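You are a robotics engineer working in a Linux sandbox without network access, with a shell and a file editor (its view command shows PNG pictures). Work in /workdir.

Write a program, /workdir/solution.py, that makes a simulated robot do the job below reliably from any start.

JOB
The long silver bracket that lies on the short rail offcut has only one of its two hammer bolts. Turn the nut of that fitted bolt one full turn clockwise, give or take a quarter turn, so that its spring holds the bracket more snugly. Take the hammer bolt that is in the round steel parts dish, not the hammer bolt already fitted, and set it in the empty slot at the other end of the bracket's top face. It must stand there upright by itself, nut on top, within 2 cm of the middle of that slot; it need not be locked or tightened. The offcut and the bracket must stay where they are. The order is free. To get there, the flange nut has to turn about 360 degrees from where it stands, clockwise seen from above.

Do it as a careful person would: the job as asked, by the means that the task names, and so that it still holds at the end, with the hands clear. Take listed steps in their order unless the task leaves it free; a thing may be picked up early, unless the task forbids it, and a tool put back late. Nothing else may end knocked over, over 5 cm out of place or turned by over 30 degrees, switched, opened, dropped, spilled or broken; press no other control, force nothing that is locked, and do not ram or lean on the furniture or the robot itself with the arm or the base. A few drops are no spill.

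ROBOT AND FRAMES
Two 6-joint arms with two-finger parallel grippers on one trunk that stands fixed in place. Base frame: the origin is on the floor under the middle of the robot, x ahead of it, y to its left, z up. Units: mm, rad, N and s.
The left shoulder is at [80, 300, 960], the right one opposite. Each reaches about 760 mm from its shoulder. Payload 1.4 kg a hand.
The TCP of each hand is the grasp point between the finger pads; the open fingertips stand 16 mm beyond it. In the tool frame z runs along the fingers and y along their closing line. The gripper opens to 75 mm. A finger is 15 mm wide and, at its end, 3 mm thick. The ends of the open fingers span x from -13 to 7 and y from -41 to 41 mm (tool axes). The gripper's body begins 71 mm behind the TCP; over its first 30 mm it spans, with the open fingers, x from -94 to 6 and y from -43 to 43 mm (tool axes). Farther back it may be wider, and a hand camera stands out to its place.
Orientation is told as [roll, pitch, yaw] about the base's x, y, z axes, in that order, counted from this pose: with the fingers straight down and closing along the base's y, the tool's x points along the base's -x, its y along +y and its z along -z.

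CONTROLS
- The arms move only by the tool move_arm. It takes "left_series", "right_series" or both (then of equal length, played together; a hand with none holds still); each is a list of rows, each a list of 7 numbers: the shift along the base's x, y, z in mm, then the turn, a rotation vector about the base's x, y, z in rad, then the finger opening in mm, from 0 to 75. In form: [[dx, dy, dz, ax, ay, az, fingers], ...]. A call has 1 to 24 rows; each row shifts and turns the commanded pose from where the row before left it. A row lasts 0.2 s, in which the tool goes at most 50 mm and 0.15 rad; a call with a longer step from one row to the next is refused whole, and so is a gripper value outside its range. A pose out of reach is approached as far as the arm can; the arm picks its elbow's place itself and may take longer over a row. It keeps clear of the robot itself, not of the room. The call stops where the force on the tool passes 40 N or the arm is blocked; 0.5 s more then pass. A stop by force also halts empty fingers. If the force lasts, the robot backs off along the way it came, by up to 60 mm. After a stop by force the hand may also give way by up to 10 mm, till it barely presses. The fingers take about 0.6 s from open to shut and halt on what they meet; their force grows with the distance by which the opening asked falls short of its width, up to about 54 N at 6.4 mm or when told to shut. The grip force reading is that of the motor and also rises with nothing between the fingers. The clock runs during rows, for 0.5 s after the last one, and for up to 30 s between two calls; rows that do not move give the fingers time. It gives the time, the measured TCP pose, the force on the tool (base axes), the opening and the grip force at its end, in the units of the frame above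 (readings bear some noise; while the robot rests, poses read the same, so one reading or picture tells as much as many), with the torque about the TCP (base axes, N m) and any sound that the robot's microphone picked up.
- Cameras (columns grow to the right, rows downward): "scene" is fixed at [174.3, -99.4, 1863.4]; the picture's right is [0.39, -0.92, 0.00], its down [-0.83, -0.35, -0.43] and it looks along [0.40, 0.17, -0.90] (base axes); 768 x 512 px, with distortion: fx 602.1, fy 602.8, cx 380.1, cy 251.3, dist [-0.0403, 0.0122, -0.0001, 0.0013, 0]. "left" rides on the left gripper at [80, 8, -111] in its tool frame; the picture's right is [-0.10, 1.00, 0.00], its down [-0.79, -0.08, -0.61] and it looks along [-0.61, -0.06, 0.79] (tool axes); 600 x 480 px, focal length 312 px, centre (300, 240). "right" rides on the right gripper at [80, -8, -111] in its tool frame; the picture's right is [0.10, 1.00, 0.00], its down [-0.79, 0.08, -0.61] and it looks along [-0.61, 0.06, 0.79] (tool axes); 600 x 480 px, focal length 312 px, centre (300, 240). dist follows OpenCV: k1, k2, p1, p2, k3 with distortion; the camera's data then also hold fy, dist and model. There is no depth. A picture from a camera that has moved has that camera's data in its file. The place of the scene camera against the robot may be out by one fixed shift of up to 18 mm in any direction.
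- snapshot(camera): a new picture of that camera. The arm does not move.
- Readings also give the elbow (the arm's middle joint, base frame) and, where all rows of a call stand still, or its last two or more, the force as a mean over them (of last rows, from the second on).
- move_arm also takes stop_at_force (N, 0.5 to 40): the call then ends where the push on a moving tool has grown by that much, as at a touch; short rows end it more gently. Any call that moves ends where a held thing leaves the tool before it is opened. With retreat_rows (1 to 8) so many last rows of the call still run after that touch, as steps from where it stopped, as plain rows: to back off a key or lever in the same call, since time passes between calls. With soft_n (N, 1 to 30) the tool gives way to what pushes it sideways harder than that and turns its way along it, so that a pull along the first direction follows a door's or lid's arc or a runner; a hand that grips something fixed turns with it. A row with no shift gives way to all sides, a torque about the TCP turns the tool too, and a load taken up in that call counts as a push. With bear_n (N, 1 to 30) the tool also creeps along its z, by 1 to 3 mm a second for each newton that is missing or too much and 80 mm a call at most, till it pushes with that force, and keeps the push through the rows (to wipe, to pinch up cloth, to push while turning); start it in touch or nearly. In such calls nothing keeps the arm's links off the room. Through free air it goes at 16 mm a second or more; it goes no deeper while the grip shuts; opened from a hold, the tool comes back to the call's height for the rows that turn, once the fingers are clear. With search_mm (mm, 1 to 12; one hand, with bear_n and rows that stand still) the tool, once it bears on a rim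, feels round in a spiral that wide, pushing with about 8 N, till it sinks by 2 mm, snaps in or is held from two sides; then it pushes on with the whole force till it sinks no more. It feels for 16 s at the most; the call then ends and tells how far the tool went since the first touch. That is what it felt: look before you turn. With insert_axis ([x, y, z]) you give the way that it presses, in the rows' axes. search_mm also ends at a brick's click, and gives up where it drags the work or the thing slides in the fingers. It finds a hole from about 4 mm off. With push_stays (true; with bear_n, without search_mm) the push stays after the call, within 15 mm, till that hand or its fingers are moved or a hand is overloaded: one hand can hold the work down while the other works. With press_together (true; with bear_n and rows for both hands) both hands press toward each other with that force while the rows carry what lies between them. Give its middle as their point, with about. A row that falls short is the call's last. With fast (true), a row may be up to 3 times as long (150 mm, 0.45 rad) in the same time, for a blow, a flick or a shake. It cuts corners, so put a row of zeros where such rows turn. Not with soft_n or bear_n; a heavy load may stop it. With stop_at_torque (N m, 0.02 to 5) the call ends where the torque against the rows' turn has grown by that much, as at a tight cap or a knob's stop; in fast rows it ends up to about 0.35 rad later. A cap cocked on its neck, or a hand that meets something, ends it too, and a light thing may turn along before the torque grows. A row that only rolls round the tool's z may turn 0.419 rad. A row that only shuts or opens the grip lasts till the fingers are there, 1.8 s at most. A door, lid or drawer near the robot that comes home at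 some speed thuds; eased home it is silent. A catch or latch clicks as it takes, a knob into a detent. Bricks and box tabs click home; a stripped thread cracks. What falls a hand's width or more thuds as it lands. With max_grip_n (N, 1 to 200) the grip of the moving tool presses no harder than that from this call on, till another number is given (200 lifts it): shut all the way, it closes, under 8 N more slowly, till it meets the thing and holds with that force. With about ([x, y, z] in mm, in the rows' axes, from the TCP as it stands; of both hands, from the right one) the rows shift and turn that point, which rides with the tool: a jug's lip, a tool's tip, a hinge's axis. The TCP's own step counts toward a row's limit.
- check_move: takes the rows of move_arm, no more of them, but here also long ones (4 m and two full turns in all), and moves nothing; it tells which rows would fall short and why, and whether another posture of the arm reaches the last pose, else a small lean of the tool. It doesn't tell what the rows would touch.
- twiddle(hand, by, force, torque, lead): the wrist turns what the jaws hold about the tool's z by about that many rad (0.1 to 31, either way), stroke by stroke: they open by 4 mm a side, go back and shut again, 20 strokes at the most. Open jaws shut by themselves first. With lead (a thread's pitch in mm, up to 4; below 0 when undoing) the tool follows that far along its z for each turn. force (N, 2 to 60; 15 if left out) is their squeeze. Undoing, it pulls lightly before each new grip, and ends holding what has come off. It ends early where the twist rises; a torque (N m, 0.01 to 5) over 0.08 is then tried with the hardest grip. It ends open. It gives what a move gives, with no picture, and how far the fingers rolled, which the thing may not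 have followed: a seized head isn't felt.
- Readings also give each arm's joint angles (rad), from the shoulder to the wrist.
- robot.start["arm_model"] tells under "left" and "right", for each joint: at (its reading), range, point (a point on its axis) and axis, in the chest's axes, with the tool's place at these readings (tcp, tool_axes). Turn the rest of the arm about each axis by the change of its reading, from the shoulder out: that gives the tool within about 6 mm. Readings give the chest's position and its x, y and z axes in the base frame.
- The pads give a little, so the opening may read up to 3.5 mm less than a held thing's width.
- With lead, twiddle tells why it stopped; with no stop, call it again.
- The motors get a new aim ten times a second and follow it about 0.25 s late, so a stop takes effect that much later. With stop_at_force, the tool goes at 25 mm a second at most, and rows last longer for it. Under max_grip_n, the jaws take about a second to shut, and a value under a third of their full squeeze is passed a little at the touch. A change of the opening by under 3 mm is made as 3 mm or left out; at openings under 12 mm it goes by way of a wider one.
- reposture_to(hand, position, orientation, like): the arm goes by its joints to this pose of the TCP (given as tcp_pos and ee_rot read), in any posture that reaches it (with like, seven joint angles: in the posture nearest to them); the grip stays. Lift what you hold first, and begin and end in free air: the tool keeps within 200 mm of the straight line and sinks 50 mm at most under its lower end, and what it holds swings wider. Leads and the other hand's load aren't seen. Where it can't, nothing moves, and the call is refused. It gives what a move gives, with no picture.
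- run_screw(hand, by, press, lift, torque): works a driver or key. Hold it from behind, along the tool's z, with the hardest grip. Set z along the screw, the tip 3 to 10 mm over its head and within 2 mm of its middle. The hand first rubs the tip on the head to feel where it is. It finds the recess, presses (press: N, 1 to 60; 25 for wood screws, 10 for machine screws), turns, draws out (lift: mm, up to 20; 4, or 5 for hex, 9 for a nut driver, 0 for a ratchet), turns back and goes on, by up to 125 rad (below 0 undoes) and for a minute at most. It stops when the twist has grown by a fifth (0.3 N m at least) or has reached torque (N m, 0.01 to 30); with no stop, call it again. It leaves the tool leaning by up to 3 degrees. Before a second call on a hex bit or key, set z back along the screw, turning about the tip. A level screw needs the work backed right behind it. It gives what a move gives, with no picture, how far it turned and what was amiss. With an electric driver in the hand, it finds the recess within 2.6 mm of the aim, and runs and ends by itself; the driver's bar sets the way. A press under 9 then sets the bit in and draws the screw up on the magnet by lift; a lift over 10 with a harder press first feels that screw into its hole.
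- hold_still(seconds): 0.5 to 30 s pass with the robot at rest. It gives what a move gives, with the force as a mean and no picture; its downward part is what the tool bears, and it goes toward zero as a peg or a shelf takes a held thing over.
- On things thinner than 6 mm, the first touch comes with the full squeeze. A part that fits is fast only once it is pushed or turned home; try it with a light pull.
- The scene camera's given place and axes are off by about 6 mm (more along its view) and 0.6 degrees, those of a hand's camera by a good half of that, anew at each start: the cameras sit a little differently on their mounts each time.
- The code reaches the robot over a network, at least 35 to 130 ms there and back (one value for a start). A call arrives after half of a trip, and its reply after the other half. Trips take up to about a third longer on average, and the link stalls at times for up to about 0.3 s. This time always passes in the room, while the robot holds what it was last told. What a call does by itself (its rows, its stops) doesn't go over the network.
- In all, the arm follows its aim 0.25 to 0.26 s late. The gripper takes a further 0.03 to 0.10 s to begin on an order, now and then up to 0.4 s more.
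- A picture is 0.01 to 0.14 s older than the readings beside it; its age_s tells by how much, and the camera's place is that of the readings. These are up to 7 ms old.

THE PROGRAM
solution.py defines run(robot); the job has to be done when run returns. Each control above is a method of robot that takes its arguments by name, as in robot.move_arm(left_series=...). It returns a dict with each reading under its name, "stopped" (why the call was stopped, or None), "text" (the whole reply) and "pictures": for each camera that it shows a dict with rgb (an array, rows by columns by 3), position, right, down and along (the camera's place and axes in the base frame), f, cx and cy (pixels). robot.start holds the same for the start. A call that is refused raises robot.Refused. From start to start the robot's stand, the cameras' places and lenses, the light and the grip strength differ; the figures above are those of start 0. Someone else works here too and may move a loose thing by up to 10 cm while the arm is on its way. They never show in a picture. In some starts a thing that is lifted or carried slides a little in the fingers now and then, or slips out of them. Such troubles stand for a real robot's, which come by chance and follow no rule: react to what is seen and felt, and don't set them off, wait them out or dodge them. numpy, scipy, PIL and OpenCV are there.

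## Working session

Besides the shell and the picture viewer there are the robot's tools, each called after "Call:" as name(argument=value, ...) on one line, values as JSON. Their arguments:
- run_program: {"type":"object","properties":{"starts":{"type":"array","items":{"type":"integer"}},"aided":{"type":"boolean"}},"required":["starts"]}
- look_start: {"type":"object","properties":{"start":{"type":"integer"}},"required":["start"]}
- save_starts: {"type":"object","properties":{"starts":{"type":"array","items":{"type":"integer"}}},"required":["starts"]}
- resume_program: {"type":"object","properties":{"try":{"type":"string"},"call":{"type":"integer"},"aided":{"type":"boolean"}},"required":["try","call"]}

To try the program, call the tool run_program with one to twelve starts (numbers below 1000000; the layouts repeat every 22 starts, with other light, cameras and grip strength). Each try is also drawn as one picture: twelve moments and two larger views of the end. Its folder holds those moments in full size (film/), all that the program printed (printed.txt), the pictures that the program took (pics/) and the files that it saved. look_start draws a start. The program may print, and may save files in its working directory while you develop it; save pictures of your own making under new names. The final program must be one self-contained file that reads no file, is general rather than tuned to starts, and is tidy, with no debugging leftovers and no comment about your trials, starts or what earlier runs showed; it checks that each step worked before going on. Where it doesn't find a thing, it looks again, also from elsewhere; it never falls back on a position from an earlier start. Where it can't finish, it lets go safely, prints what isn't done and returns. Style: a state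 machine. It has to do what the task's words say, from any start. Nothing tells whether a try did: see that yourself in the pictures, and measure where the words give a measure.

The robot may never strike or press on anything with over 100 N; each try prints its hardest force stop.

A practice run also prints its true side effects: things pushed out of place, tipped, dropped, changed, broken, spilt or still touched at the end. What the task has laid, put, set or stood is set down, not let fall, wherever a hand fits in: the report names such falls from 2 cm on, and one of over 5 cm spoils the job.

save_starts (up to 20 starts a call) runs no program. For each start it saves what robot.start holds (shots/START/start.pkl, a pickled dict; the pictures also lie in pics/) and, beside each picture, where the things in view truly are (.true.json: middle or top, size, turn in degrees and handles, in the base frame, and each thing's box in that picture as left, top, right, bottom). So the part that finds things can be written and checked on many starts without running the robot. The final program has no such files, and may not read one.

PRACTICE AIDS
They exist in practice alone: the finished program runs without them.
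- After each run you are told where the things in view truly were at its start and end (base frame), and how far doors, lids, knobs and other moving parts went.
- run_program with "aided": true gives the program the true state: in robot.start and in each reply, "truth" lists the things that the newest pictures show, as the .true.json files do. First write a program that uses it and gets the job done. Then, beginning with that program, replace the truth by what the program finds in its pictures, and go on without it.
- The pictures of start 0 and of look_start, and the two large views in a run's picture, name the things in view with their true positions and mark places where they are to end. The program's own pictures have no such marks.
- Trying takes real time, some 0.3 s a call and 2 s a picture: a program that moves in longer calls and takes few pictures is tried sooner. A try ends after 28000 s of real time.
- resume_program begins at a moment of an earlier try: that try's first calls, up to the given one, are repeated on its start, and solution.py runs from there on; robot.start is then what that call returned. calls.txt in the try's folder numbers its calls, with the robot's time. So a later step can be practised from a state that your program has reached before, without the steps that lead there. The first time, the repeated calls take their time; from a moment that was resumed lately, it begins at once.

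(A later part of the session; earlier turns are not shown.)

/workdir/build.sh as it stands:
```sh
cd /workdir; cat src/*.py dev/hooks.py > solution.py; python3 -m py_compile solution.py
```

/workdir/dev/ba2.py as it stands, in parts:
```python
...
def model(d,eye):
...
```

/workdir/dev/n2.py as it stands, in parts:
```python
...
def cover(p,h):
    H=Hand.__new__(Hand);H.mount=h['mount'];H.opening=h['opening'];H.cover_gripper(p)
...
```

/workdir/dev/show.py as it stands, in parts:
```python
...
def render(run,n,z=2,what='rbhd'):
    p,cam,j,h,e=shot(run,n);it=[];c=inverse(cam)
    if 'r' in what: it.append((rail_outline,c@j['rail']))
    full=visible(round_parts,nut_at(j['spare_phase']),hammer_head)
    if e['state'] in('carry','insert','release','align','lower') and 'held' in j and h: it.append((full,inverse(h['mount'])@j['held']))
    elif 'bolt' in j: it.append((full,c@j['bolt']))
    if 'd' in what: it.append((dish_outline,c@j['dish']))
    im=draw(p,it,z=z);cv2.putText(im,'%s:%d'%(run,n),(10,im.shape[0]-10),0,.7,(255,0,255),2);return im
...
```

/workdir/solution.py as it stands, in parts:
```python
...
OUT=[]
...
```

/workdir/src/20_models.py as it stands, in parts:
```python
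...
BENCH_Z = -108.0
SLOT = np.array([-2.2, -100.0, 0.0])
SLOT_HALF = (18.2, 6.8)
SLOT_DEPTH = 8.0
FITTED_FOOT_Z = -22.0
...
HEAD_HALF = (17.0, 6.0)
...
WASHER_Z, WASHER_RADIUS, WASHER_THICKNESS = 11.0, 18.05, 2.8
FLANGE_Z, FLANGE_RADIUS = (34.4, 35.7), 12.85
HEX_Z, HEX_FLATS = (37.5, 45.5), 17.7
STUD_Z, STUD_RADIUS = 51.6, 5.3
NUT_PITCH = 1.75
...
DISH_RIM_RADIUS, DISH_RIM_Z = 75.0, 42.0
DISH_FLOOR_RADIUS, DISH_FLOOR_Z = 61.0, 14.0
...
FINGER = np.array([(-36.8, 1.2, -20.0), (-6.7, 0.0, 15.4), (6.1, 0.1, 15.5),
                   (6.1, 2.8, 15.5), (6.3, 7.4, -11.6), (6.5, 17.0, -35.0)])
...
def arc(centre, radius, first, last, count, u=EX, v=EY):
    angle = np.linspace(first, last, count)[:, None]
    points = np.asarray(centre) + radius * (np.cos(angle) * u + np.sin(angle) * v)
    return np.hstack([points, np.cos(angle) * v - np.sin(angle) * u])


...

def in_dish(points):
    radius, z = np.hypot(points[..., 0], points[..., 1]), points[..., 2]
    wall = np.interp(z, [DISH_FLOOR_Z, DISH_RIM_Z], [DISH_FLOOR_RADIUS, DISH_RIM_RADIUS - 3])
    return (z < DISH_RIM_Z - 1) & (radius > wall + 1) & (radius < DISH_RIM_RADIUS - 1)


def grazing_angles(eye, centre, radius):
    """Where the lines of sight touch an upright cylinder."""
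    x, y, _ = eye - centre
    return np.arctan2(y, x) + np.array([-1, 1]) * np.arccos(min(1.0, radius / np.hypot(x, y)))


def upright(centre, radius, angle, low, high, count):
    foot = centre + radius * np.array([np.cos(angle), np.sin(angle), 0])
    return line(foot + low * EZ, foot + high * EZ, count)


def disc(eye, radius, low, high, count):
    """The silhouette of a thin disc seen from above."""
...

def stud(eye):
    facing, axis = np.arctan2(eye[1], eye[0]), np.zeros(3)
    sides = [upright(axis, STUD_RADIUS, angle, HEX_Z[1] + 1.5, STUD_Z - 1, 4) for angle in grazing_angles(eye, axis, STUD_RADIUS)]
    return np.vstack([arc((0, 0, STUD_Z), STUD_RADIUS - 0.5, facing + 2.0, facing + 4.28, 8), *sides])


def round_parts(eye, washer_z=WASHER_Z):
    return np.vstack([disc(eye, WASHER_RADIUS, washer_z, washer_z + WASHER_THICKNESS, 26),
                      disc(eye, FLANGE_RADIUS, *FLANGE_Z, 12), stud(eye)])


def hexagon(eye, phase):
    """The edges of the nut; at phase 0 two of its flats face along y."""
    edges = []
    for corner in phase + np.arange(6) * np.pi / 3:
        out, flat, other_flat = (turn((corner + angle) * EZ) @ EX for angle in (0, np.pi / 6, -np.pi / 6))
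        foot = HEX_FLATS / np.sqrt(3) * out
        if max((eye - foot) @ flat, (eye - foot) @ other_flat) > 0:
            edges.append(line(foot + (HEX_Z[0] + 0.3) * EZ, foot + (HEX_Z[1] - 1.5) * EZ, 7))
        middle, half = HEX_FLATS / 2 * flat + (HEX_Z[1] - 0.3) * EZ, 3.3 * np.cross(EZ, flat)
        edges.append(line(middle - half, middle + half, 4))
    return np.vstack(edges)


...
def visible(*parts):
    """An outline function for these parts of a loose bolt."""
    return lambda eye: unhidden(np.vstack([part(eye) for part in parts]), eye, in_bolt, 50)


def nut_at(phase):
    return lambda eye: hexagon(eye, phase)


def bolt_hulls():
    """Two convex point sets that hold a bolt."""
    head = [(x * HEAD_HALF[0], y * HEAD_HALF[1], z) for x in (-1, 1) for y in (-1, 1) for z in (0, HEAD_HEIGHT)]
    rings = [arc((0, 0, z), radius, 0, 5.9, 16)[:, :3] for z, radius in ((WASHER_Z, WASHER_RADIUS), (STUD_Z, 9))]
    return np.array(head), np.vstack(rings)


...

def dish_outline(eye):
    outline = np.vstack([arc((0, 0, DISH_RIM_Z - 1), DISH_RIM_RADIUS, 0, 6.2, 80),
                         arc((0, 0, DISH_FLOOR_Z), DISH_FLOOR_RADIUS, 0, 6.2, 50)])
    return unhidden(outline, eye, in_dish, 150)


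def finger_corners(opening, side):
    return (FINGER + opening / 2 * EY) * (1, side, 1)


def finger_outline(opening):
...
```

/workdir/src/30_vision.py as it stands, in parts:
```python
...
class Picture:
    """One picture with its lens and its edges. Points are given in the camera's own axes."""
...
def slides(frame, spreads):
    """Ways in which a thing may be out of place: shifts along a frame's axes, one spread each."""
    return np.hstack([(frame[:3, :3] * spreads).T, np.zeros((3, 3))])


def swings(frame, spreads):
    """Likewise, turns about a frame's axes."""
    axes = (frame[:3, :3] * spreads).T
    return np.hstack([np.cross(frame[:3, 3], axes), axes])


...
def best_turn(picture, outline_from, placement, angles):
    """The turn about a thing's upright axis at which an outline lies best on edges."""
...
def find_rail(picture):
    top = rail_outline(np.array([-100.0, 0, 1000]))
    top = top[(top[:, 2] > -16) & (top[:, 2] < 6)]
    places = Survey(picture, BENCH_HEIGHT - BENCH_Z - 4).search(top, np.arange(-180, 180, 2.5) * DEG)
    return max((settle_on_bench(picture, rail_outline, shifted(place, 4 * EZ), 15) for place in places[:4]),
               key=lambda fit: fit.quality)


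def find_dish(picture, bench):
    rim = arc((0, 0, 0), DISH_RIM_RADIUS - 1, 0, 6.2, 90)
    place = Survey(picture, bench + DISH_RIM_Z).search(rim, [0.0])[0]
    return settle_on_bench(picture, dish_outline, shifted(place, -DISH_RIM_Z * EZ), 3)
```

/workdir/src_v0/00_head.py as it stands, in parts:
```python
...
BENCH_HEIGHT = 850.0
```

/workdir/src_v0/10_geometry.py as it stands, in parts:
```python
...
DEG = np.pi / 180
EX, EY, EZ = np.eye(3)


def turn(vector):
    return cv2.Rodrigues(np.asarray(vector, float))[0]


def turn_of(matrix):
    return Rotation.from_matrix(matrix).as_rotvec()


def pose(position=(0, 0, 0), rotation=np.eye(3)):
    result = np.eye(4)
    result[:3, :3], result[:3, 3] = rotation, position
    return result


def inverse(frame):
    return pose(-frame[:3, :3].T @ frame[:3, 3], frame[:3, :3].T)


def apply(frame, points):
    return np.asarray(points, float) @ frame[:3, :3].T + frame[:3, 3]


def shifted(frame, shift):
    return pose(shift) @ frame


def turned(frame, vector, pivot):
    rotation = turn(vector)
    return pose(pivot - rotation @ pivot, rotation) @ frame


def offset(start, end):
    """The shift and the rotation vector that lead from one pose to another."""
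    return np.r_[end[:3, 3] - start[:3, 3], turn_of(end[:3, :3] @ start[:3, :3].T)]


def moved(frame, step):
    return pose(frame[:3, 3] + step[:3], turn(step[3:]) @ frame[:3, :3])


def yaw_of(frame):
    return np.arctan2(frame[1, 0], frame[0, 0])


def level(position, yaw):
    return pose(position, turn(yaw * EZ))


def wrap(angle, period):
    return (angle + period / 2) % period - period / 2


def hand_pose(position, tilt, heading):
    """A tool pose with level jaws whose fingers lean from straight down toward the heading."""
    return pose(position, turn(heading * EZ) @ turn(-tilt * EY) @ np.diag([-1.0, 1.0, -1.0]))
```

```bash
cd /workdir && rm -rf src_v1 && cp -r src src_v1 && cat > src/40_arm.py <<'E'
# ---------------------------------------------------------------------------
# Arms
# ---------------------------------------------------------------------------

class Trouble(Exception):
    """A step did not work."""


class Kinematics:
    """One arm's joints, from the robot's own model."""

    JOINTS = [0, 1, 3, 4, 5, 6]
    ELBOW, LEAST_BEND, EASY_BEND, LIMIT_MARGIN = 2, 0.3, 0.75, 0.05

    def __init__(self, model, chest):
        self.home = np.array(model["at"])[self.JOINTS]
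        self.points = apply(chest, model["point"])[self.JOINTS]
        self.axes = np.array(model["axis"])[self.JOINTS] @ chest[:3, :3].T
        self.axes /= np.linalg.norm(self.axes, axis=1, keepdims=True)
        self.tool = chest @ pose(model["tcp"], Rotation.from_matrix(np.array(model["tool_axes"]).T).as_matrix())
        self.limits = np.array(model["range"])[self.JOINTS] + (self.LIMIT_MARGIN, -self.LIMIT_MARGIN)
        self.limits[self.ELBOW, 0] = self.LEAST_BEND

    def forward(self, angles):
        """The tool's pose and the Jacobian."""
        chain, points, axes = np.eye(4), [], []
        for point, axis, change in zip(self.points, self.axes, angles - self.home):
            points.append(apply(chain, point))
            axes.append(chain[:3, :3] @ axis)
            chain = chain @ turned(np.eye(4), change * axis, point)
        tool = chain @ self.tool
        return tool, np.hstack([np.cross(axes, tool[:3, 3] - points), axes]).T

    def solve(self, goal, angles):
        """The joint angles for a pose, sought from the given ones on; None where the arm does not reach it."""
        weights = np.array([1, 1, 1, 200, 200, 200])
        for _ in range(25):
            tool, jacobian = self.forward(angles)
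            error, jacobian = offset(tool, goal) * weights, jacobian * weights[:, None]
            if np.linalg.norm(error) < 0.2:
                return angles
            step = np.linalg.solve(jacobian.T @ jacobian + 20 * np.eye(6), jacobian.T @ error)
            angles = np.clip(angles + step / max(1.0, abs(step).max() / 0.4), *self.limits.T)
        return None


class Calibration:
    """A Kalman filter for what the readings miss.

    Its state is an offset in each joint of each arm, and the shift and turn between the robot's
    frame and the one in which the scene camera has placed the things. The job works in the latter.
    """

    JOINT_SPREAD = np.array([0.6, 0.6, 1.3, 2.2, 2.2, 2.8]) * DEG
    FRAME_SPREAD = np.array([11, 11, 9, 0.3 * DEG, 0.3 * DEG, 0.8 * DEG])
    PLAY = np.array([1.1, 1.3, 0.8, 0.3 * DEG, 0.4 * DEG, 0.4 * DEG])
    PIVOT = np.array([550, 0, BENCH_HEIGHT])

    def __init__(self):
        self.state = np.zeros(18)
        self.covariance = np.diag(np.r_[self.JOINT_SPREAD, self.JOINT_SPREAD, self.FRAME_SPREAD] ** 2)

    def effects(self, name, tool, jacobian):
        """How the state shifts and turns a tool."""
        frame = np.eye(6)
        frame[:3, 3:] = np.cross(np.eye(3), tool[:3, 3] - self.PIVOT).T
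        return np.hstack([jacobian * (name == "left"), jacobian * (name == "right"), frame])

    def uncertainty(self, effects):
        return effects @ self.covariance @ effects.T + np.diag(self.PLAY ** 2)

    def update(self, effects, error):
        gain = self.covariance @ effects.T @ np.linalg.inv(self.uncertainty(effects))
        self.state += gain @ (error - effects @ self.state)
        self.covariance -= 0.8 * gain @ effects @ self.covariance


def between(start, goals, spacing):
    """Evenly spaced poses from the start through the goals; a radian counts as 200 mm."""
    poses = []
    for goal in goals:
        step = offset(start, goal)
        count = int(max(np.linalg.norm(step[:3]), 200 * np.linalg.norm(step[3:])) / spacing) + 1
        poses += [moved(start, step * k / count) for k in range(1, count + 1)]
        start = goal
    return poses


class Hand:
    """One arm with its gripper and camera. Poses given to or by it are true ones, not readings."""

    FRICTION = np.array([3.5, 14, 6, 4, 6, 4]) / 1000

    def __init__(self, robot, name, calibration):
        self.robot, self.name, self.calibration = robot, name, calibration
        start = robot.start
        chest = pose(start["chest position"], np.array(start["chest axes"]).T)
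        self.kinematics = Kinematics(start["arm_model"][name], chest)
        self.shoulder = self.kinematics.points[1]
        self.rest = hand_pose(self.shoulder + (250, 0, 80), 30 * DEG, 0)
        self.remainder = np.zeros(6)
        self.leads = np.outer([-1, 1], self.FRICTION)
        self.take_readings(start)
        self.aim, self.jaws = self.reading, min(self.opening, 75.0)
        self.mount = self.given_mount = inverse(self.reading) @ Picture(start["pictures"][name]).camera

    # --- Where it is

    def take_readings(self, reply):
        rotation = Rotation.from_euler("xyz", reply[self.name + "_ee_rot"]).as_matrix()
        self.reading = pose(reply[self.name + "_tcp_pos"], rotation @ FINGERS_DOWN)
        self.opening = reply[self.name + "_opening"]
        self.angles = np.array(reply[self.name + "_joint angles"])[Kinematics.JOINTS]

    def effects(self, angles):
        return self.calibration.effects(self.name, *self.kinematics.forward(angles))

    def error_at(self, angles):
        return self.effects(angles) @ self.calibration.state + self.remainder

    @property
    def tool(self):
        return moved(self.reading, self.error_at(self.angles))

    @property
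    def camera(self):
        return self.tool @ self.mount

    def bearing(self, spot):
        x, y, _ = spot - self.shoulder
        return np.arctan2(y, x)

    def angles_for(self, goal, angles):
        for _ in range(2):
            if angles is not None:
                angles = self.kinematics.solve(moved(goal, -self.error_at(angles)), angles)
        return angles

    def reaches(self, goal):
        angles = self.angles_for(goal, self.kinematics.home)
        return angles is not None and angles[Kinematics.ELBOW] > Kinematics.EASY_BEND

    # --- Moving

    def send(self, aims):
        """Plays one row for each aim."""
        for first in range(0, len(aims), 24):
            part = aims[first:first + 24]
            rows = [[*map(float, offset(a, b)), float(self.jaws)] for a, b in zip([self.aim] + part, part)]
            reply = self.robot.move_arm(**{self.name + "_series": rows})
            self.take_readings(reply)
            self.aim = part[-1]
            if reply["stopped"] or "out of reach" in reply["text"]:
                self.aim = self.reading
                raise Trouble(f"the {self.name} arm stopped short: {reply['stopped'] or 'out of reach'}")

    def move(self, *goals, pace=25.0, jaws=None, learning=0.0):
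        """Goes through the goals at pace mm a row; each joint is led by as much as friction holds it back."""
        start, angles, aims = self.reading, self.angles, []
        for goal in between(self.tool, goals, 40):
            angles = self.angles_for(goal, angles)
            if angles is None:
                raise Trouble(f"the {self.name} arm does not reach that far")
            end, jacobian = moved(goal, -self.error_at(angles)), self.kinematics.forward(angles)[1]
            way = np.clip(np.linalg.solve(jacobian, offset(start, end)) / 0.003, -1, 1)
            shares = np.array([1 - way, 1 + way]) / 2
            lead = jacobian @ (shares * self.leads).sum(axis=0)
            aims += [moved(end, lead)] if aims else [moved(start, lead), moved(end, lead)]
            start = end
        self.jaws = self.jaws if jaws is None else jaws
        self.send(between(self.aim, aims[:1], 25) + between(aims[0], aims[1:], pace) + aims[-1:])
        self.leads += learning * shares * np.clip(np.linalg.solve(jacobian, offset(self.reading, end)), -0.015, 0.015)

    def settle(self, goal, tolerance, point, rounds=8):
        """Creeps till a point of the tool lies where the goal has it, and tells whether it does."""
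        def is_there():
            return np.linalg.norm((apply(goal, point) - apply(self.tool, point)) / tolerance) < 1

        for _ in range(rounds):
            if not is_there():
                self.move(goal, pace=3, learning=0.2)
        return is_there()

    def relax(self):
        """Stops pushing, so that nothing springs away when the jaws open."""
        self.move(self.tool)

    def set_jaws(self, jaws):
        self.jaws = jaws
        self.send([self.aim] * 3)

    # --- Looking

    def look(self):
        """A new picture, with the gripper's own parts marked as hiding the view."""
        for _ in range(4):
            before = self.reading
            self.take_readings(self.robot.hold_still(seconds=0.5))
            if np.linalg.norm(offset(before, self.reading)[:3]) < 0.5:
                break
        picture = Picture(self.robot.snapshot(camera=self.name)["pictures"][self.name])
        if self.mount is self.given_mount:
            self.find_mount(picture)
        self.cover_gripper(picture)
        return picture

    def cover_gripper(self, picture):
        to_camera = inverse(self.mount)
        for side in (-1, 1):
            corners = finger_corners(self.opening, side)
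            root = [(x, side * (self.opening / 2 + y), -64) for x, y in ((-70, 0), (7, 0), (7, 30))]
            picture.cover(apply(to_camera, np.vstack([corners[:5], root[:2]])))
            picture.cover(apply(to_camera, np.vstack([corners[4:], root])))
        picture.cover(apply(to_camera, [(x, y, z) for x in (-90, 10) for y in (-70, 70) for z in (-60, -100)]))

    def find_mount(self, picture):
        """Finds where the camera sits on the gripper, from the outline of the open fingers."""
        guess = inverse(self.given_mount)
        doubts = np.vstack([slides(guess, [3, 3, 3]), swings(np.eye(4), [0.25 * DEG] * 3)])
        fit = locate(picture, lambda eye: finger_outline(self.opening), guess, doubts, trials=12)
        self.mount = inverse(fit.placement)
        return fit

    def in_camera(self, place):
        return inverse(self.camera) @ place

    def doubts(self):
        """The ways in which the room may be out of place in this hand's camera."""
        base_at_tcp = self.in_camera(pose(self.tool[:3, 3]))
        motions = np.vstack([slides(base_at_tcp, np.ones(3)), swings(base_at_tcp, np.ones(3))])
        spreads = np.linalg.cholesky(self.calibration.uncertainty(self.effects(self.angles)) + np.diag(2 * Calibration.PLAY) ** 2)
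        return spreads.T @ motions

    def learn(self, place, placement):
        """Corrects the readings so that a thing at a known place appears as it was seen."""
        effects, error = self.effects(self.angles), offset(self.reading, place @ inverse(placement) @ inverse(self.mount))
        self.calibration.update(effects, error)
        self.remainder = error - effects @ self.calibration.state


E
python3 - <<'E'
import re
s=open('/workdir/src/10_geometry.py').read()
s=s.replace("EX, EY, EZ = np.eye(3)\n","EX, EY, EZ = np.eye(3)\nFINGERS_DOWN = np.diag([-1.0, 1.0, -1.0])\n").replace("turn(-tilt * EY) @ np.diag([-1.0, 1.0, -1.0]))","turn(-tilt * EY) @ FINGERS_DOWN)")
open('/workdir/src/10_geometry.py','w').write(s)
s=open('/workdir/src/20_models.py').read()
a=s.index('def in_dish(');b=s.index('def grazing_angles')
s=s[:a]+'''def over_rim(points, eye, margin):
    """Which of these points the dish's wall does not hide."""
    rays = eye - points
    a, b = (rays[:, :2] ** 2).sum(axis=1), (rays[:, :2] * points[:, :2]).sum(axis=1)
    c = (points[:, :2] ** 2).sum(axis=1) - DISH_RIM_RADIUS ** 2
    share = (np.sqrt(np.maximum(b * b - a * c, 0)) - b) / a
    return (c > 0) | (points[:, 2] + share * rays[:, 2] > DISH_RIM_Z + margin)


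'''+s[b:]
a=s.index('def dish_outline(');b=s.index('def finger_corners')
s=s[:a]+'''def dish_outline(eye):
    floor = arc((0, 0, DISH_FLOOR_Z), DISH_FLOOR_RADIUS, 0, 6.2, 50)
    return np.vstack([arc((0, 0, DISH_RIM_Z - 1), DISH_RIM_RADIUS, 0, 6.2, 80), floor[over_rim(floor[:, :3], eye, 1)]])


'''+s[b:]
a=s.index('def stud(');b=s.index('def hexagon')
s=s[:a]+'''def stud(eye):
    top, axis = np.arctan2(eye[1], eye[0]) + np.pi * (eye[2] > STUD_Z), np.zeros(3)
    sides = [upright(axis, STUD_RADIUS, angle, HEX_Z[1] + 1.5, STUD_Z - 1, 4) for angle in grazing_angles(eye, axis, STUD_RADIUS)]
    return np.vstack([arc((0, 0, STUD_Z), STUD_RADIUS - 0.5, top - 1.14, top + 1.14, 8), *sides])


def washer(eye):
    return disc(eye, WASHER_RADIUS, WASHER_Z, WASHER_Z + WASHER_THICKNESS, 26)


def flange(eye):
    return disc(eye, FLANGE_RADIUS, *FLANGE_Z, 14)


'''+s[b:]
open('/workdir/src/20_models.py','w').write(s)
E
cat > src/50_job.py <<'E'
# ---------------------------------------------------------------------------
# The job
# ---------------------------------------------------------------------------

FULL_TURN, SIXTH = 2 * np.pi, np.pi / 3
FINGER_CORNER = FINGER[2] * (1, 0, 1)
GRIP_Z = 39.3
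WIDE, AROUND_BOLT, AROUND_NUT, SHUT = 75, 54, 44, 0
OPENING_ON_FLATS = (15.0, 17.9)
ENTRY_PITCH = 5 * DEG
NEAR_END = np.array([-HEAD_HALF[0], 0, 0])
ENTRY_X = -SLOT_HALF[0] + 1.8

Grip = namedtuple("Grip", "hand tilt heading")


def grip_pose(foot, tilt, heading, lift=0.0):
    """The pose in which the fingers' lowest corners take an upright bolt's nut just above its flange."""
    tool = hand_pose((0, 0, 0), tilt, heading)
    corner = foot + (GRIP_Z + lift) * EZ + turn(heading * EZ) @ EX * (0.14 * tilt / DEG - 6.2)
    return shifted(tool, corner - apply(tool, FINGER_CORNER))


def entry_pose(slot, held, x, z):
    """The tool's pose that puts the head's near end, dipped a little, at this place of the slot."""
    return slot @ pose((x, 0, z), turn(-ENTRY_PITCH * EY)) @ pose(-NEAR_END) @ inverse(held)


def facing_away(held):
    """The same bolt in the tool's frame, with its x pointing away from the hand."""
    return held if held[2, 0] > 0 else held @ level((0, 0, 0), np.pi)


class Job:
    def __init__(self, robot):
        self.robot = robot
        calibration = Calibration()
        self.hands = [Hand(robot, name, calibration) for name in ("left", "right")]
        self.hand = None
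        self.rail = self.dish = self.bolt = self.held = self.grip = self.nut = None
        self.first_nut_yaw = self.nut_yaw = None
        self.sweep = self.spare_phase = 0.0

    @property
    def nut_turned(self):
        return 0.0 if self.nut_yaw is None else self.first_nut_yaw - self.nut_yaw

    def fitted_foot(self):
        """Where the foot of a loose bolt would be whose nut stood where the fitted nut does."""
        return apply(self.rail, (0, 0, FITTED_FOOT_Z - NUT_PITCH * self.nut_turned / FULL_TURN))

    def slot_for(self, tool):
        """The empty slot's frame, with x pointing away from this hand."""
        return self.rail @ level(SLOT, 0 if tool[:3, 2] @ self.rail[:3, 0] > 0 else np.pi)

    # --- Looking

    def see_rail(self, picture):
        hand = self.hand
        fit = locate(picture, rail_outline, hand.in_camera(self.rail), hand.doubts(), trials=30)
        if fit.quality < 0.33 or fit.points < 60:
            raise Trouble("the rail is not where it was")
        hand.learn(self.rail, fit.placement)

    def see_fitted_nut(self):
        hand = self.hand
        picture = hand.look()
        self.see_rail(picture)
        fits = []
        for yaw in np.arange(4) * SIXTH / 4:
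            guess = hand.in_camera(level(self.fitted_foot(), yaw))
            doubts = np.vstack([slides(guess, [1, 1, 0.7]), swings(guess, [0, 0, 10 * DEG])])
            fits.append(refine(picture, visible(flange, stud, nut_at(0)), guess, doubts))
        fit = max(fits, key=lambda fit: fit.quality)
        if fit.quality < 0.25:
            raise Trouble("the fitted nut is not seen")
        seen = hand.camera @ fit.placement
        self.nut = (seen[:3, 3] + self.fitted_foot()) / 2
        if self.nut_yaw is None:
            self.first_nut_yaw = self.nut_yaw = yaw_of(seen)
        self.nut_yaw += wrap(yaw_of(seen) - self.nut_yaw, SIXTH)

    def see_dish(self, picture):
        hand = self.hand
        guess = hand.in_camera(self.dish)
        fit = locate(picture, dish_outline, guess, np.vstack([slides(guess, [12, 12, 3]), swings(guess, [DEG, DEG, 0])]), trials=20)
        if fit.quality < 0.35:
            raise Trouble("the dish is not where it was")
        self.dish = level((hand.camera @ fit.placement)[:3, 3], 0)

    def see_standing_bolt(self, picture, spread, *details):
        hand = self.hand
        in_dish = inverse(self.dish) @ self.bolt

        def outline_from(eye):
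            outline = visible(washer, flange, stud, *details)(eye)
            return outline[over_rim(apply(in_dish, outline[:, :3]), apply(in_dish, eye), 3)]

        guess = hand.in_camera(self.bolt)
        doubts = np.vstack([slides(guess, [spread, spread, min(spread, 2)]), swings(guess, [0.7 * DEG, 0.7 * DEG, 0])])
        fit = locate(picture, outline_from, guess, doubts, trials=12, finalists=6)
        if fit.quality < 0.28:
            raise Trouble("the spare bolt is not where it was")
        self.bolt = level((hand.camera @ fit.placement)[:3, 3], yaw_of(self.bolt))
        return fit.placement

    def see_bolt_turns(self, picture, placement):
        yaw = best_turn(picture, visible(hammer_head), placement, np.arange(-90, 90, 3) * DEG)
        fits = []
        for phase in np.arange(4) * SIXTH / 4:
            guess = placement @ level((0, 0, 0), phase)
            doubts = np.vstack([slides(guess, [0.5, 0.5, 0.5]), swings(guess, [0, 0, 10 * DEG])])
            fits.append(refine(picture, visible(flange, stud, nut_at(0)), guess, doubts))
        phase = yaw_of(inverse(placement) @ max(fits, key=lambda fit: fit.quality).placement)
        self.bolt = self.bolt @ level((0, 0, 0), yaw)
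        self.spare_phase = wrap(phase - yaw, SIXTH)

    def see_held_bolt(self, picture, loose):
        hand = self.hand
        to_camera = inverse(hand.mount)
        guess, at_nut = to_camera @ self.held, to_camera @ pose(apply(self.held, GRIP_Z * EZ))
        doubts = loose * np.vstack([slides(at_nut, [1, 0.3, 1]), swings(at_nut, np.array([0.7, 1.5, 0.7]) * DEG),
                                    swings(guess, [0, 0, DEG])])
        on_rail = inverse(self.rail) @ hand.tool @ self.held

        def outline_from(eye):
            outline = visible(washer, flange, stud, nut_at(self.spare_phase), hammer_head)(eye)
            x, y, z = apply(on_rail, outline[:, :3]).T
            return outline[(z > 0) | (np.hypot(x - SLOT[0], y - SLOT[1]) > 40)]

        fit = locate(picture, outline_from, guess, doubts, trials=16, finalists=5)
        if fit.quality < 0.28:
            raise Trouble("the bolt is not seen in the fingers")
        self.held = hand.mount @ fit.placement
        for hull in bolt_hulls():
            picture.cover(apply(fit.placement, hull))

    def see_bolt_at_slot(self):
        """The held bolt's pose in the slot's frame."""
        picture = self.hand.look()
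        self.see_held_bolt(picture, 1)
        self.see_rail(picture)
        return inverse(self.slot_for(self.hand.tool)) @ self.hand.tool @ self.held

    # --- Planning

    def is_clear(self, hand, tool):
        """Whether the hand's camera stays off the bench, the rail and the dish."""
        camera = apply(tool, hand.mount[:3, 3])
        x, y, z = apply(inverse(self.rail), camera)
        to_rail = np.linalg.norm(np.maximum([abs(x + 4) - 54, abs(y) - 150, z], 0))
        to_bolt = np.linalg.norm(np.maximum([np.hypot(x, y) - WASHER_RADIUS, z - 30], 0))
        u, v, w = apply(inverse(self.dish), camera)
        to_dish = np.linalg.norm(np.maximum([np.hypot(u, v) - DISH_RIM_RADIUS, w - DISH_RIM_Z], 0))
        return min(to_rail, to_bolt, to_dish, z - BENCH_Z) > 30

    def can_hold(self, hand, *tools):
        return all(self.is_clear(hand, tool) and hand.reaches(tool) for tool in tools)

    def easiest_tilt(self, hand, poses_at, least):
        """The least tilt at which the hand can take all of these poses, or None."""
        return next((tilt for tilt in np.arange(least, 70 * DEG, 2 * DEG) if self.can_hold(hand, *poses_at(tilt))), None)

    def plan_stroke(self):
        """The grip and the sweep of the next stroke; strokes lie about the line from the shoulder."""
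        hand, foot = self.hand, self.fitted_foot()
        middle = hand.bearing(foot) + 5 * DEG
        heading = middle + SIXTH / 2 + wrap(self.nut_yaw - middle - SIXTH / 2, SIXTH)
        sweep = min(heading - middle + SIXTH / 2, FULL_TURN - self.nut_turned)
        tilt = self.easiest_tilt(hand, lambda tilt: [grip_pose(foot, tilt, heading - part) for part in (0, sweep)], 40 * DEG)
        if tilt is None:
            raise Trouble("the fitted nut is out of reach")
        return Grip(hand, tilt, heading), sweep

    def plan_pick(self):
        """The grip on the spare bolt's nut with which one hand gets it to the slot most easily."""
        def poses(tilt, heading):
            grip = grip_pose(self.bolt[:3, 3], tilt, heading)
            entry = entry_pose(self.slot_for(grip), facing_away(inverse(grip) @ self.bolt), ENTRY_X, -SLOT_DEPTH)
            return grip, entry, shifted(grip, 110 * EZ), shifted(entry, 30 * EZ)

        headings = wrap(yaw_of(self.bolt) + self.spare_phase, SIXTH) + np.arange(-1, 2) * SIXTH
        grips = [Grip(hand, self.easiest_tilt(hand, lambda tilt: poses(tilt, heading), 42 * DEG), heading)
                 for hand in self.hands for heading in headings]
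        grips = [grip for grip in grips if grip.tilt is not None]
        if not grips:
            raise Trouble("no hand reaches both the spare bolt and the slot")
        return min(grips, key=lambda grip: grip.tilt + 0.3 * abs(grip.heading))

    # --- Moving

    def nearest_hand(self, spot):
        return min(self.hands, key=lambda hand: np.linalg.norm(spot - hand.shoulder))

    def take_hand(self, hand):
        """Sends the other hand to rest and brings this one up to where its moves begin."""
        if hand is not self.hand:
            self.rest_hand()
            self.hand = hand
            hand.move(hand.rest, jaws=WIDE)

    def rest_hand(self):
        hand = self.hand
        if hand:
            rise = max(20, self.rail[2, 3] + 100 - hand.tool[2, 3])
            hand.move(shifted(hand.tool, rise * EZ - 40 * turn(hand.bearing(hand.tool[:3, 3]) * EZ) @ EX), hand.rest)
            hand.set_jaws(WIDE)
            self.hand = None

    def view(self, spot, back, up, least_tilt, swing=0.0):
        """A picture of a spot, taken with the TCP so far before and above it."""
        hand = self.hand
        heading = hand.bearing(spot) + swing
        place = spot - back * turn(heading * EZ) @ EX + up * EZ
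        tilt = self.easiest_tilt(hand, lambda tilt: [hand_pose(place, tilt, heading)], least_tilt)
        if tilt is None:
            raise Trouble(f"the {hand.name} hand gets no view of the work")
        hand.move(hand_pose(place, tilt, heading))
        return hand.look()

    def is_on_flats(self):
        return OPENING_ON_FLATS[0] < self.hand.opening < OPENING_ON_FLATS[1]

    # --- States. Each returns the next one.

    def survey(self):
        picture = Picture(self.robot.start["pictures"]["scene"])
        self.rail = find_rail(picture).placement
        self.dish = find_dish(picture, self.rail[2, 3] + BENCH_Z).placement
        return self.find_nut

    def find_nut(self):
        self.take_hand(self.nearest_hand(self.rail[:3, 3]))
        hand, foot = self.hand, self.fitted_foot()
        self.see_rail(self.view(self.rail[:3, 3], 80, 110, 35 * DEG, 10 * DEG))
        hand.move(grip_pose(foot, 42 * DEG, hand.bearing(foot) - 20 * DEG, 30), pace=20)
        self.see_fitted_nut()
        return self.grip_nut

    def grip_nut(self):
        hand = self.hand
        self.grip, self.sweep = self.plan_stroke()
        _, tilt, heading = self.grip
        hand.move(grip_pose(self.nut, tilt, heading, 4), pace=15, jaws=AROUND_NUT)
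        for _ in range(4):
            self.see_fitted_nut()
            heading += wrap(self.nut_yaw - 2 * DEG - heading, SIXTH)
            if hand.settle(grip_pose(self.nut, tilt, heading), (2.0, 1.3, 1.3), FINGER_CORNER):
                hand.set_jaws(SHUT)
                if self.is_on_flats():
                    return self.turn_nut
                hand.set_jaws(AROUND_NUT)
        raise Trouble("the fingers do not get the nut by its flats")

    def turn_nut(self):
        hand, start = self.hand, self.hand.tool
        for half in (0, 1):
            before = hand.tool
            hand.move(*(turned(start, -self.sweep * (half + k / 6) / 2 * EZ, self.nut) for k in range(1, 7)), pace=20)
            if not self.is_on_flats():
                break
            self.nut_yaw += offset(before, hand.tool)[5]
        hand.relax()
        hand.set_jaws(AROUND_NUT)
        self.see_fitted_nut()
        return self.grip_nut if self.nut_turned < FULL_TURN - 15 * DEG else self.find_bolt

    def find_bolt(self):
        self.take_hand(self.nearest_hand(self.dish[:3, 3]))
        self.see_rail(self.view(apply(self.rail, SLOT), 160, 100, 40 * DEG))
        picture = self.view(self.dish[:3, 3], 50, 165, 35 * DEG)
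        self.see_dish(picture)
        self.bolt = shifted(self.dish, DISH_FLOOR_Z * EZ)
        self.see_standing_bolt(picture, 20)
        picture = self.view(self.bolt[:3, 3], 25, 90, 48 * DEG, 8 * DEG)
        self.see_bolt_turns(picture, self.see_standing_bolt(picture, 4))
        self.grip = self.plan_pick()
        return self.grip_bolt

    def grip_bolt(self):
        hand, tilt, heading = self.grip
        if hand is not self.hand:
            self.take_hand(hand)
            hand.move(grip_pose(self.bolt[:3, 3], tilt, heading, 130))
        for lift, spread in ((45, 5), (16, 2.5)):
            hand.move(grip_pose(self.bolt[:3, 3], tilt, heading, lift), jaws=AROUND_BOLT, pace=10)
            self.see_standing_bolt(hand.look(), spread, nut_at(self.spare_phase))
        for _ in range(8):
            hand.settle(grip_pose(self.bolt[:3, 3], tilt, heading), (1.8, 1.3, 1.1), FINGER_CORNER)
            self.see_standing_bolt(hand.look(), 1.2, nut_at(self.spare_phase))
            if hand.settle(grip_pose(self.bolt[:3, 3], tilt, heading), (2.4, 1.8, 1.5), FINGER_CORNER, rounds=0):
                hand.set_jaws(SHUT)
                if self.is_on_flats():
                    self.held = facing_away(inverse(hand.tool) @ self.bolt)
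                    self.held[1, 3] -= apply(self.held, GRIP_Z * EZ)[1]
                    return self.carry
                hand.set_jaws(AROUND_BOLT)
        raise Trouble("the fingers do not get the spare bolt by its nut")

    def carry(self):
        hand = self.hand
        hand.move(shifted(hand.tool, 55 * EZ), pace=8)
        self.see_held_bolt(hand.look(), 3)
        entry = entry_pose(self.slot_for(hand.tool), self.held, ENTRY_X, 24)
        hand.move(shifted(hand.tool, (entry[2, 3] + 8 - hand.tool[2, 3]) * EZ), entry, pace=15)
        self.see_bolt_at_slot()
        return self.insert

    def insert(self):
        hand = self.hand
        slot = self.slot_for(hand.tool)
        hand.move(entry_pose(slot, self.held, ENTRY_X, 8), pace=3, learning=0.2)
        for _ in range(12):
            bolt = self.see_bolt_at_slot()
            near, far = apply(bolt, NEAR_END), apply(bolt, -NEAR_END)
            if near[2] < -SLOT_DEPTH + 1.5 and far[2] < -2:
                return self.release
            x, z = (ENTRY_X - 1.5, near[2] + 1.5) if near[2] < -1.5 else (ENTRY_X, 3.0)
            hand.settle(entry_pose(slot, self.held, x, z), (1.2, 0.8, 2.5), apply(self.held, NEAR_END), rounds=3)
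            hand.move(entry_pose(slot, self.held, x, -SLOT_DEPTH - 4), pace=2)
        raise Trouble("the head does not go into the slot")

    def release(self):
        hand = self.hand
        hand.relax()
        hand.set_jaws(AROUND_BOLT)
        self.held = None
        self.bolt = self.rail @ level(SLOT - SLOT_DEPTH * EZ, 0)
        hand.move(shifted(hand.tool, 35 * EZ - 15 * hand.tool[:3, 2]), pace=6)
        picture = hand.look()
        self.see_rail(picture)
        self.see_standing_bolt(picture, 2)
        self.rest_hand()
        return None


def run(robot):
    job = Job(robot)
    state = job.survey
    try:
        while state:
            state = state()
    except Trouble as trouble:
        print("Not done:", trouble)
E
cat > dev/hooks.py <<'E'


import pickle, time, traceback
np.set_printoptions(suppress=True,linewidth=200,precision=2)
LOG=[];CUR={};OUT=[]
class Rec:
    def __init__(s,r): s._r=r;s.start=r.start;s.Refused=r.Refused;s.last=r.start;s.truth=r.start.get('truth');s.n=0
    def __getattr__(s,n):
        f=getattr(s._r,n)
        def g(**kw):
            e={'hands':{h.name:dict(aim=h.aim.copy(),error=h.error_at(h.angles),mount=h.mount.copy(),given=h.given_mount.copy(),opening=h.opening,leads=h.leads.copy()) for h in CUR['job'].hands},
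               'job':{k:(v.copy() if isinstance(v,np.ndarray) else v) for k,v in vars(CUR['job']).items() if isinstance(v,(np.ndarray,float,int))}}
            o=f(**kw);s.n+=1
            if 'clock' in o and 'left_opening' in o: s.last=o
            if 'truth' in o: s.truth=o['truth']
            e.update({k:v for k,v in o.items() if k!='pictures'})
            e['call']=n;e['kw']=kw;e['pics']=o.get('pictures',{});e['n']=s.n;e['state']=CUR.get('state')
            if o.get('stopped'): note('STOPPED',o['stopped'])
            if 'sound' in o['text'] or 'hear' in o['text']: note('SOUND',[l for l in o['text'].split('\n') if 'sound' in l or 'hear' in l])
            LOG.append(e);return o
        return g
def note(*a): OUT.append(' '.join(['[%d]'%CUR['r'].n]+['%.2f'%x if isinstance(x,float) else str(x) for x in a]))
def tr(name): return [t for t in (CUR['r'].truth or []) if t['name']==name]
def is_fitted(t):
    r=tr('rail offcut');return bool(r) and abs(t['centre'][1]-r[0]['centre'][1])<8 and abs(t['centre'][2]-962)<3
def truth_bolt(fitted=False): return [(t['centre'],t['yaw'],t['tilt']) for t in tr('hammer bolt') if is_fitted(t)==fitted]
def truth_nut(): return [t['now'] for t in tr('flange nut')]
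def FT():
    n=CUR['job'].hand.name;l=CUR['r'].last;return l[n+'_ft_force'],l[n+'_moment']
def spy(cls,name,after=None,before=None):
    f=getattr(cls,name,None)
    if f is None: return
    def g(s,*a,**k):
        if before: before(s,*a,**k)
        try: o=f(s,*a,**k)
        except Trouble as t:
            if not getattr(t,'told',0): t.told=1;note('TROUBLE in',name,t,Q())
            raise
        if after: after(s,o,*a,**k)
        return o
    g.__name__=name;setattr(cls,name,g)
_refine=refine;FITS=[]
def refine(*a,**k): f=_refine(*a,**k);FITS.append(f);return f
_locate=locate
def locate(*a,**k):
    n=len(FITS);f=_locate(*a,**k);del FITS[n:];FITS.append(f);return f
def Q():
    f=max(FITS,key=lambda f:f.quality) if FITS else None;del FITS[:]
    return 'q %.2f/%d'%(f.quality,f.points) if f else ''
def six(e): return '%s %s'%(np.round(e[:3],1),np.round(e[3:]/DEG,1))
spy(Job,'__init__',lambda s,o,*a:CUR.update(job=s))
def _st(name): return lambda s,*a:(CUR.update(state=name),note('==',name))
for _n in 'survey find_nut grip_nut turn_nut find_bolt grip_bolt carry insert release check recover give_up finish'.split(): spy(Job,_n,before=_st(_n))
spy(Hand,'find_mount',lambda s,o,*a:note('mount',Q(),six(offset(s.given_mount,s.mount))))
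spy(Hand,'learn',lambda s,o,*a:note('rail',Q(),'surprise',six(s.error_at(s.angles)-CUR['e0']),'err',six(s.error_at(s.angles))),lambda s,*a:CUR.update(e0=s.error_at(s.angles)))
spy(Job,'see_fitted_nut',lambda s,o:note('nut',Q(),np.round(s.nut-s.fitted_foot(),1),'turned %.1f'%(s.nut_turned/DEG),truth_nut(),truth_bolt(1)))
spy(Job,'see_dish',lambda s,o,*a:note('dish',Q(),s.dish[:3,3]))
spy(Job,'see_standing_bolt',lambda s,o,*a:note('bolt',Q(),s.bolt[:3,3],'vs slot',apply(inverse(s.rail),s.bolt[:3,3])-SLOT,truth_bolt()))
spy(Job,'see_bolt_turns',lambda s,o,*a:note('turns',Q(),yaw_of(s.bolt)/DEG,s.spare_phase/DEG))
spy(Job,'see_held_bolt',lambda s,o,*a:note('held',Q(),apply(s.held,GRIP_Z*EZ),turn_of(s.held[:3,:3]@CUR['h0'][:3,:3].T)/DEG,s.hand.opening,truth_bolt()),lambda s,*a:CUR.update(h0=s.held))
spy(Job,'see_bolt_at_slot',lambda s,b:note('AT SLOT',apply(b,NEAR_END),apply(b,-NEAR_END),turn_of(b[:3,:3])/DEG,*FT()))
spy(Job,'plan_pick',lambda s,g:note('plan',g.hand.name,g.tilt/DEG,g.heading/DEG))
spy(Job,'plan_stroke',lambda s,g:note('stroke',g[0].tilt/DEG,g[0].heading/DEG,g[1]/DEG))
spy(Hand,'settle',lambda s,o,goal,tol,p,**k:note('settle',o,apply(s.tool,p)-apply(goal,p),'elbow %.2f'%s.angles[2]))
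spy(Hand,'set_jaws',lambda s,o,j:note('jaws',j,s.opening,*FT(),truth_bolt(CUR['state'].endswith('nut'))))
spy(Hand,'move',lambda s,o,*g,**k:note('moved',six(offset(g[-1],s.tool)),'elbow %.2f'%s.angles[2],*FT()) if not k.get('learning') else 0)
_run=run
def run(robot):
    del LOG[:];del OUT[:]
    r=CUR['r']=Rec(robot)
    try: _run(r)
    except Exception: note(traceback.format_exc());raise
    finally:
        pickle.dump(dict(start=r.start,log=LOG),open('log.pkl','wb'));open('notes.txt','w').write('\n'.join(OUT)+'\n')
E
sed -i 's/visible(round_parts,nut_at/visible(washer,flange,stud,nut_at/' dev/show.py; sh build.sh
```

```text
(no output)
```

Call:
run_program(starts=[0,4,5], aided=true)

```text
start 0: the program ran to its end; ended at 204 s after 132 calls; force stops 0; side effects: none; picture: runs/016_start0/film.png
truly, at the start (base frame, mm): flange nut middle [585.0, 212.0, 976.0], turned to 0.0 degrees (shut 0.0, open 1438.0); hammer bolt middle [610.0, -70.0, 890.0], turned 180.0 degrees; long bracket middle [569.0, 162.0, 916.0], turned 90.0 degrees; rail offcut middle [585.0, 212.0, 900.0], turned 90.0 degrees; hammer bolt middle [585.0, 212.0, 962.0], turned -180.0 degrees; sprung washer middle [585.0, 212.0, 961.0], slid to 11.0 (shut 0.0, open 18.0); sprung washer middle [610.0, -70.0, 878.0], slid to -0.0 (shut 0.0, open 18.0); flange nut middle [610.0, -70.0, 904.0], turned to 0.0 degrees (shut 0.0, open 1438.0); steel parts dish middle [610.0, -70.0, 871.0], turned 180.0 degrees; ring spanner middle [797.0, 304.0, 854.0], turned -168.0 degrees; marker pen middle [810.0, 220.0, 859.0], turned -155.0 degrees; short bracket middle [770.0, 80.0, 856.0], turned -110.0 degrees
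truly, at the end (base frame, mm): flange nut middle [585.0, 212.0, 974.0], turned to 359.4 degrees (shut 0.0, open 1438.0); hammer bolt middle [583.0, 111.0, 976.0], turned 180.0 degrees; long bracket middle [569.0, 162.0, 916.0], turned 90.0 degrees; sprung washer middle [585.0, 212.0, 961.0], slid to 11.0 (shut 0.0, open 18.0); hammer bolt middle [585.0, 212.0, 962.0], turned 178.0 degrees; rail offcut middle [585.0, 212.0, 900.0], turned 90.0 degrees; flange nut middle [583.0, 111.0, 990.0], turned to 0.3 degrees (shut 0.0, open 1438.0); sprung washer middle [583.0, 111.0, 964.0], slid to -0.0 (shut 0.0, open 18.0); steel parts dish middle [610.0, -70.0, 871.0], turned -180.0 degrees
truly, parts that move: flange nut turns from 0 (shut) to 1438 (open) degrees: 0 at the start, 0 to 96.8 on the way, 96.8 at the end; sprung washer slides from 0 (shut) to 18 (open) mm: 11 at the start, -0 to 11 on the way, -0 at the end; flange nut turns from 0 (shut) to 1438 (open) degrees: 0 at the start, 0 to 0 on the way, 0 at the end; flange nut turns from 0 (shut) to 1438 (open) degrees: 125.7 at the start, 125.7 to 307.1 on the way, 307.1 at the end; flange nut turns from 0 (shut) to 1438 (open) degrees: 333.2 at the start, 333.2 to 359.4 on the way, 359.4 at the end; flange nut turns from 0 (shut) to 1438 (open) degrees: 0 at the start, 0 to 0 on the way, 0 at the end; flange nut turns from 0 (shut) to 1438 (open) degrees: 0 at the start, 0 to 0 on the way, 0 at the end; flange nut turns from 0 (shut) to 1438 (open) degrees: 0 at the start, 0 to 0 on the way, 0 at the end

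start 4: the program ran to its end; ended at 206 s after 128 calls; force stops 0; side effects: none; picture: runs/016_start4/film.png
truly, at the start (base frame, mm): flange nut middle [535.0, 112.0, 976.0], turned to 0.0 degrees (shut 0.0, open 1438.0); hammer bolt middle [560.0, -170.0, 890.0], turned 180.0 degrees; long bracket middle [519.0, 62.0, 916.0], turned 90.0 degrees; sprung washer middle [560.0, -170.0, 878.0], slid to -0.0 (shut 0.0, open 18.0); flange nut middle [560.0, -170.0, 904.0], turned to 0.0 degrees (shut 0.0, open 1438.0); steel parts dish middle [560.0, -170.0, 871.0], turned 180.0 degrees; rail offcut middle [535.0, 112.0, 900.0], turned 90.0 degrees; hammer bolt middle [535.0, 112.0, 962.0], turned -180.0 degrees; sprung washer middle [535.0, 112.0, 961.0], slid to 11.0 (shut 0.0, open 18.0); short bracket middle [720.0, -20.0, 856.0], turned -110.0 degrees
truly, at the end (base frame, mm): flange nut middle [535.0, 112.0, 974.0], turned to 363.2 degrees (shut 0.0, open 1438.0); hammer bolt middle [533.0, 12.0, 976.0], turned -180.0 degrees; long bracket middle [519.0, 62.0, 916.0], turned 90.0 degrees; sprung washer middle [535.0, 112.0, 961.0], slid to 11.0 (shut 0.0, open 18.0); hammer bolt middle [535.0, 112.0, 962.0], turned 179.0 degrees; rail offcut middle [535.0, 112.0, 900.0], turned 90.0 degrees; steel parts dish middle [560.0, -170.0, 871.0], turned -180.0 degrees; flange nut middle [533.0, 12.0, 990.0], turned to 0.2 degrees (shut 0.0, open 1438.0); sprung washer middle [533.0, 12.0, 964.0], slid to -0.0 (shut 0.0, open 18.0)
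truly, parts that move: flange nut turns from 0 (shut) to 1438 (open) degrees: 0 at the start, 0 to 78.5 on the way, 78.5 at the end; sprung washer slides from 0 (shut) to 18 (open) mm: -0 at the start, -0 to 11 on the way, -0 at the end; flange nut turns from 0 (shut) to 1438 (open) degrees: 0 at the start, 0 to 0 on the way, 0 at the end; flange nut turns from 0 (shut) to 1438 (open) degrees: 109.2 at the start, 109.2 to 289.7 on the way, 289.7 at the end; flange nut turns from 0 (shut) to 1438 (open) degrees: 319.4 at the start, 319.4 to 363.2 on the way, 363.2 at the end; flange nut turns from 0 (shut) to 1438 (open) degrees: 0 at the start, 0 to 0 on the way, 0 at the end; flange nut turns from 0 (shut) to 1438 (open) degrees: 0 at the start, 0 to 0 on the way, 0 at the end; flange nut turns from 0 (shut) to 1438 (open) degrees: 0.1 at the start, 0.1 to 0.1 on the way, 0.1 at the end

start 5: the program ran to its end; ended at 203 s after 129 calls; force stops 0; side effects: none; picture: runs/016_start5/film.png
truly, at the start (base frame, mm): flange nut middle [535.0, 162.0, 976.0], turned to 0.0 degrees (shut 0.0, open 1438.0); hammer bolt middle [560.0, -120.0, 890.0], turned 180.0 degrees; long bracket middle [519.0, 112.0, 916.0], turned 90.0 degrees; sprung washer middle [560.0, -120.0, 878.0], slid to -0.0 (shut 0.0, open 18.0); flange nut middle [560.0, -120.0, 904.0], turned to 0.0 degrees (shut 0.0, open 1438.0); steel parts dish middle [560.0, -120.0, 871.0], turned 180.0 degrees; rail offcut middle [535.0, 162.0, 900.0], turned 90.0 degrees; hammer bolt middle [535.0, 162.0, 962.0], turned -180.0 degrees; sprung washer middle [535.0, 162.0, 961.0], slid to 11.0 (shut 0.0, open 18.0); ring spanner middle [747.0, 254.0, 854.0], turned -168.0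 degrees
truly, at the end (base frame, mm): flange nut middle [534.0, 162.0, 974.0], turned to 366.6 degrees (shut 0.0, open 1438.0); hammer bolt middle [533.0, 62.0, 976.0], turned -180.0 degrees; long bracket middle [519.0, 112.0, 916.0], turned 90.0 degrees; sprung washer middle [534.0, 162.0, 961.0], slid to 11.0 (shut 0.0, open 18.0); hammer bolt middle [534.0, 162.0, 962.0], turned -178.0 degrees; rail offcut middle [535.0, 162.0, 900.0], turned 90.0 degrees; flange nut middle [533.0, 62.0, 990.0], turned to 0.0 degrees (shut 0.0, open 1438.0); sprung washer middle [533.0, 62.0, 964.0], slid to -0.0 (shut 0.0, open 18.0); steel parts dish middle [560.0, -120.0, 871.0], turned -180.0 degrees; ring spanner middle [747.0, 254.0, 854.0], turned -168.0 degrees
truly, parts that move: flange nut turns from 0 (shut) to 1438 (open) degrees: 0 at the start, 0 to 73.5 on the way, 73.5 at the end; sprung washer slides from 0 (shut) to 18 (open) mm: -0 at the start, -0 to 11 on the way, -0 at the end; flange nut turns from 0 (shut) to 1438 (open) degrees: 0 at the start, 0 to 0 on the way, 0 at the end; flange nut turns from 0 (shut) to 1438 (open) degrees: 77.1 at the start, 77.1 to 77.1 on the way, 77.1 at the end; flange nut turns from 0 (shut) to 1438 (open) degrees: 107.1 at the start, 107.1 to 290.4 on the way, 290.4 at the end; flange nut turns from 0 (shut) to 1438 (open) degrees: 198.9 at the start, 198.9 to 259.4 on the way, 259.4 at the end; flange nut turns from 0 (shut) to 1438 (open) degrees: 320 at the start, 320 to 366.6 on the way, 366.6 at the end; flange nut turns from 0 (shut) to 1438 (open) degrees: -0 at the start, -0 to -0 on the way, -0 at the end
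```

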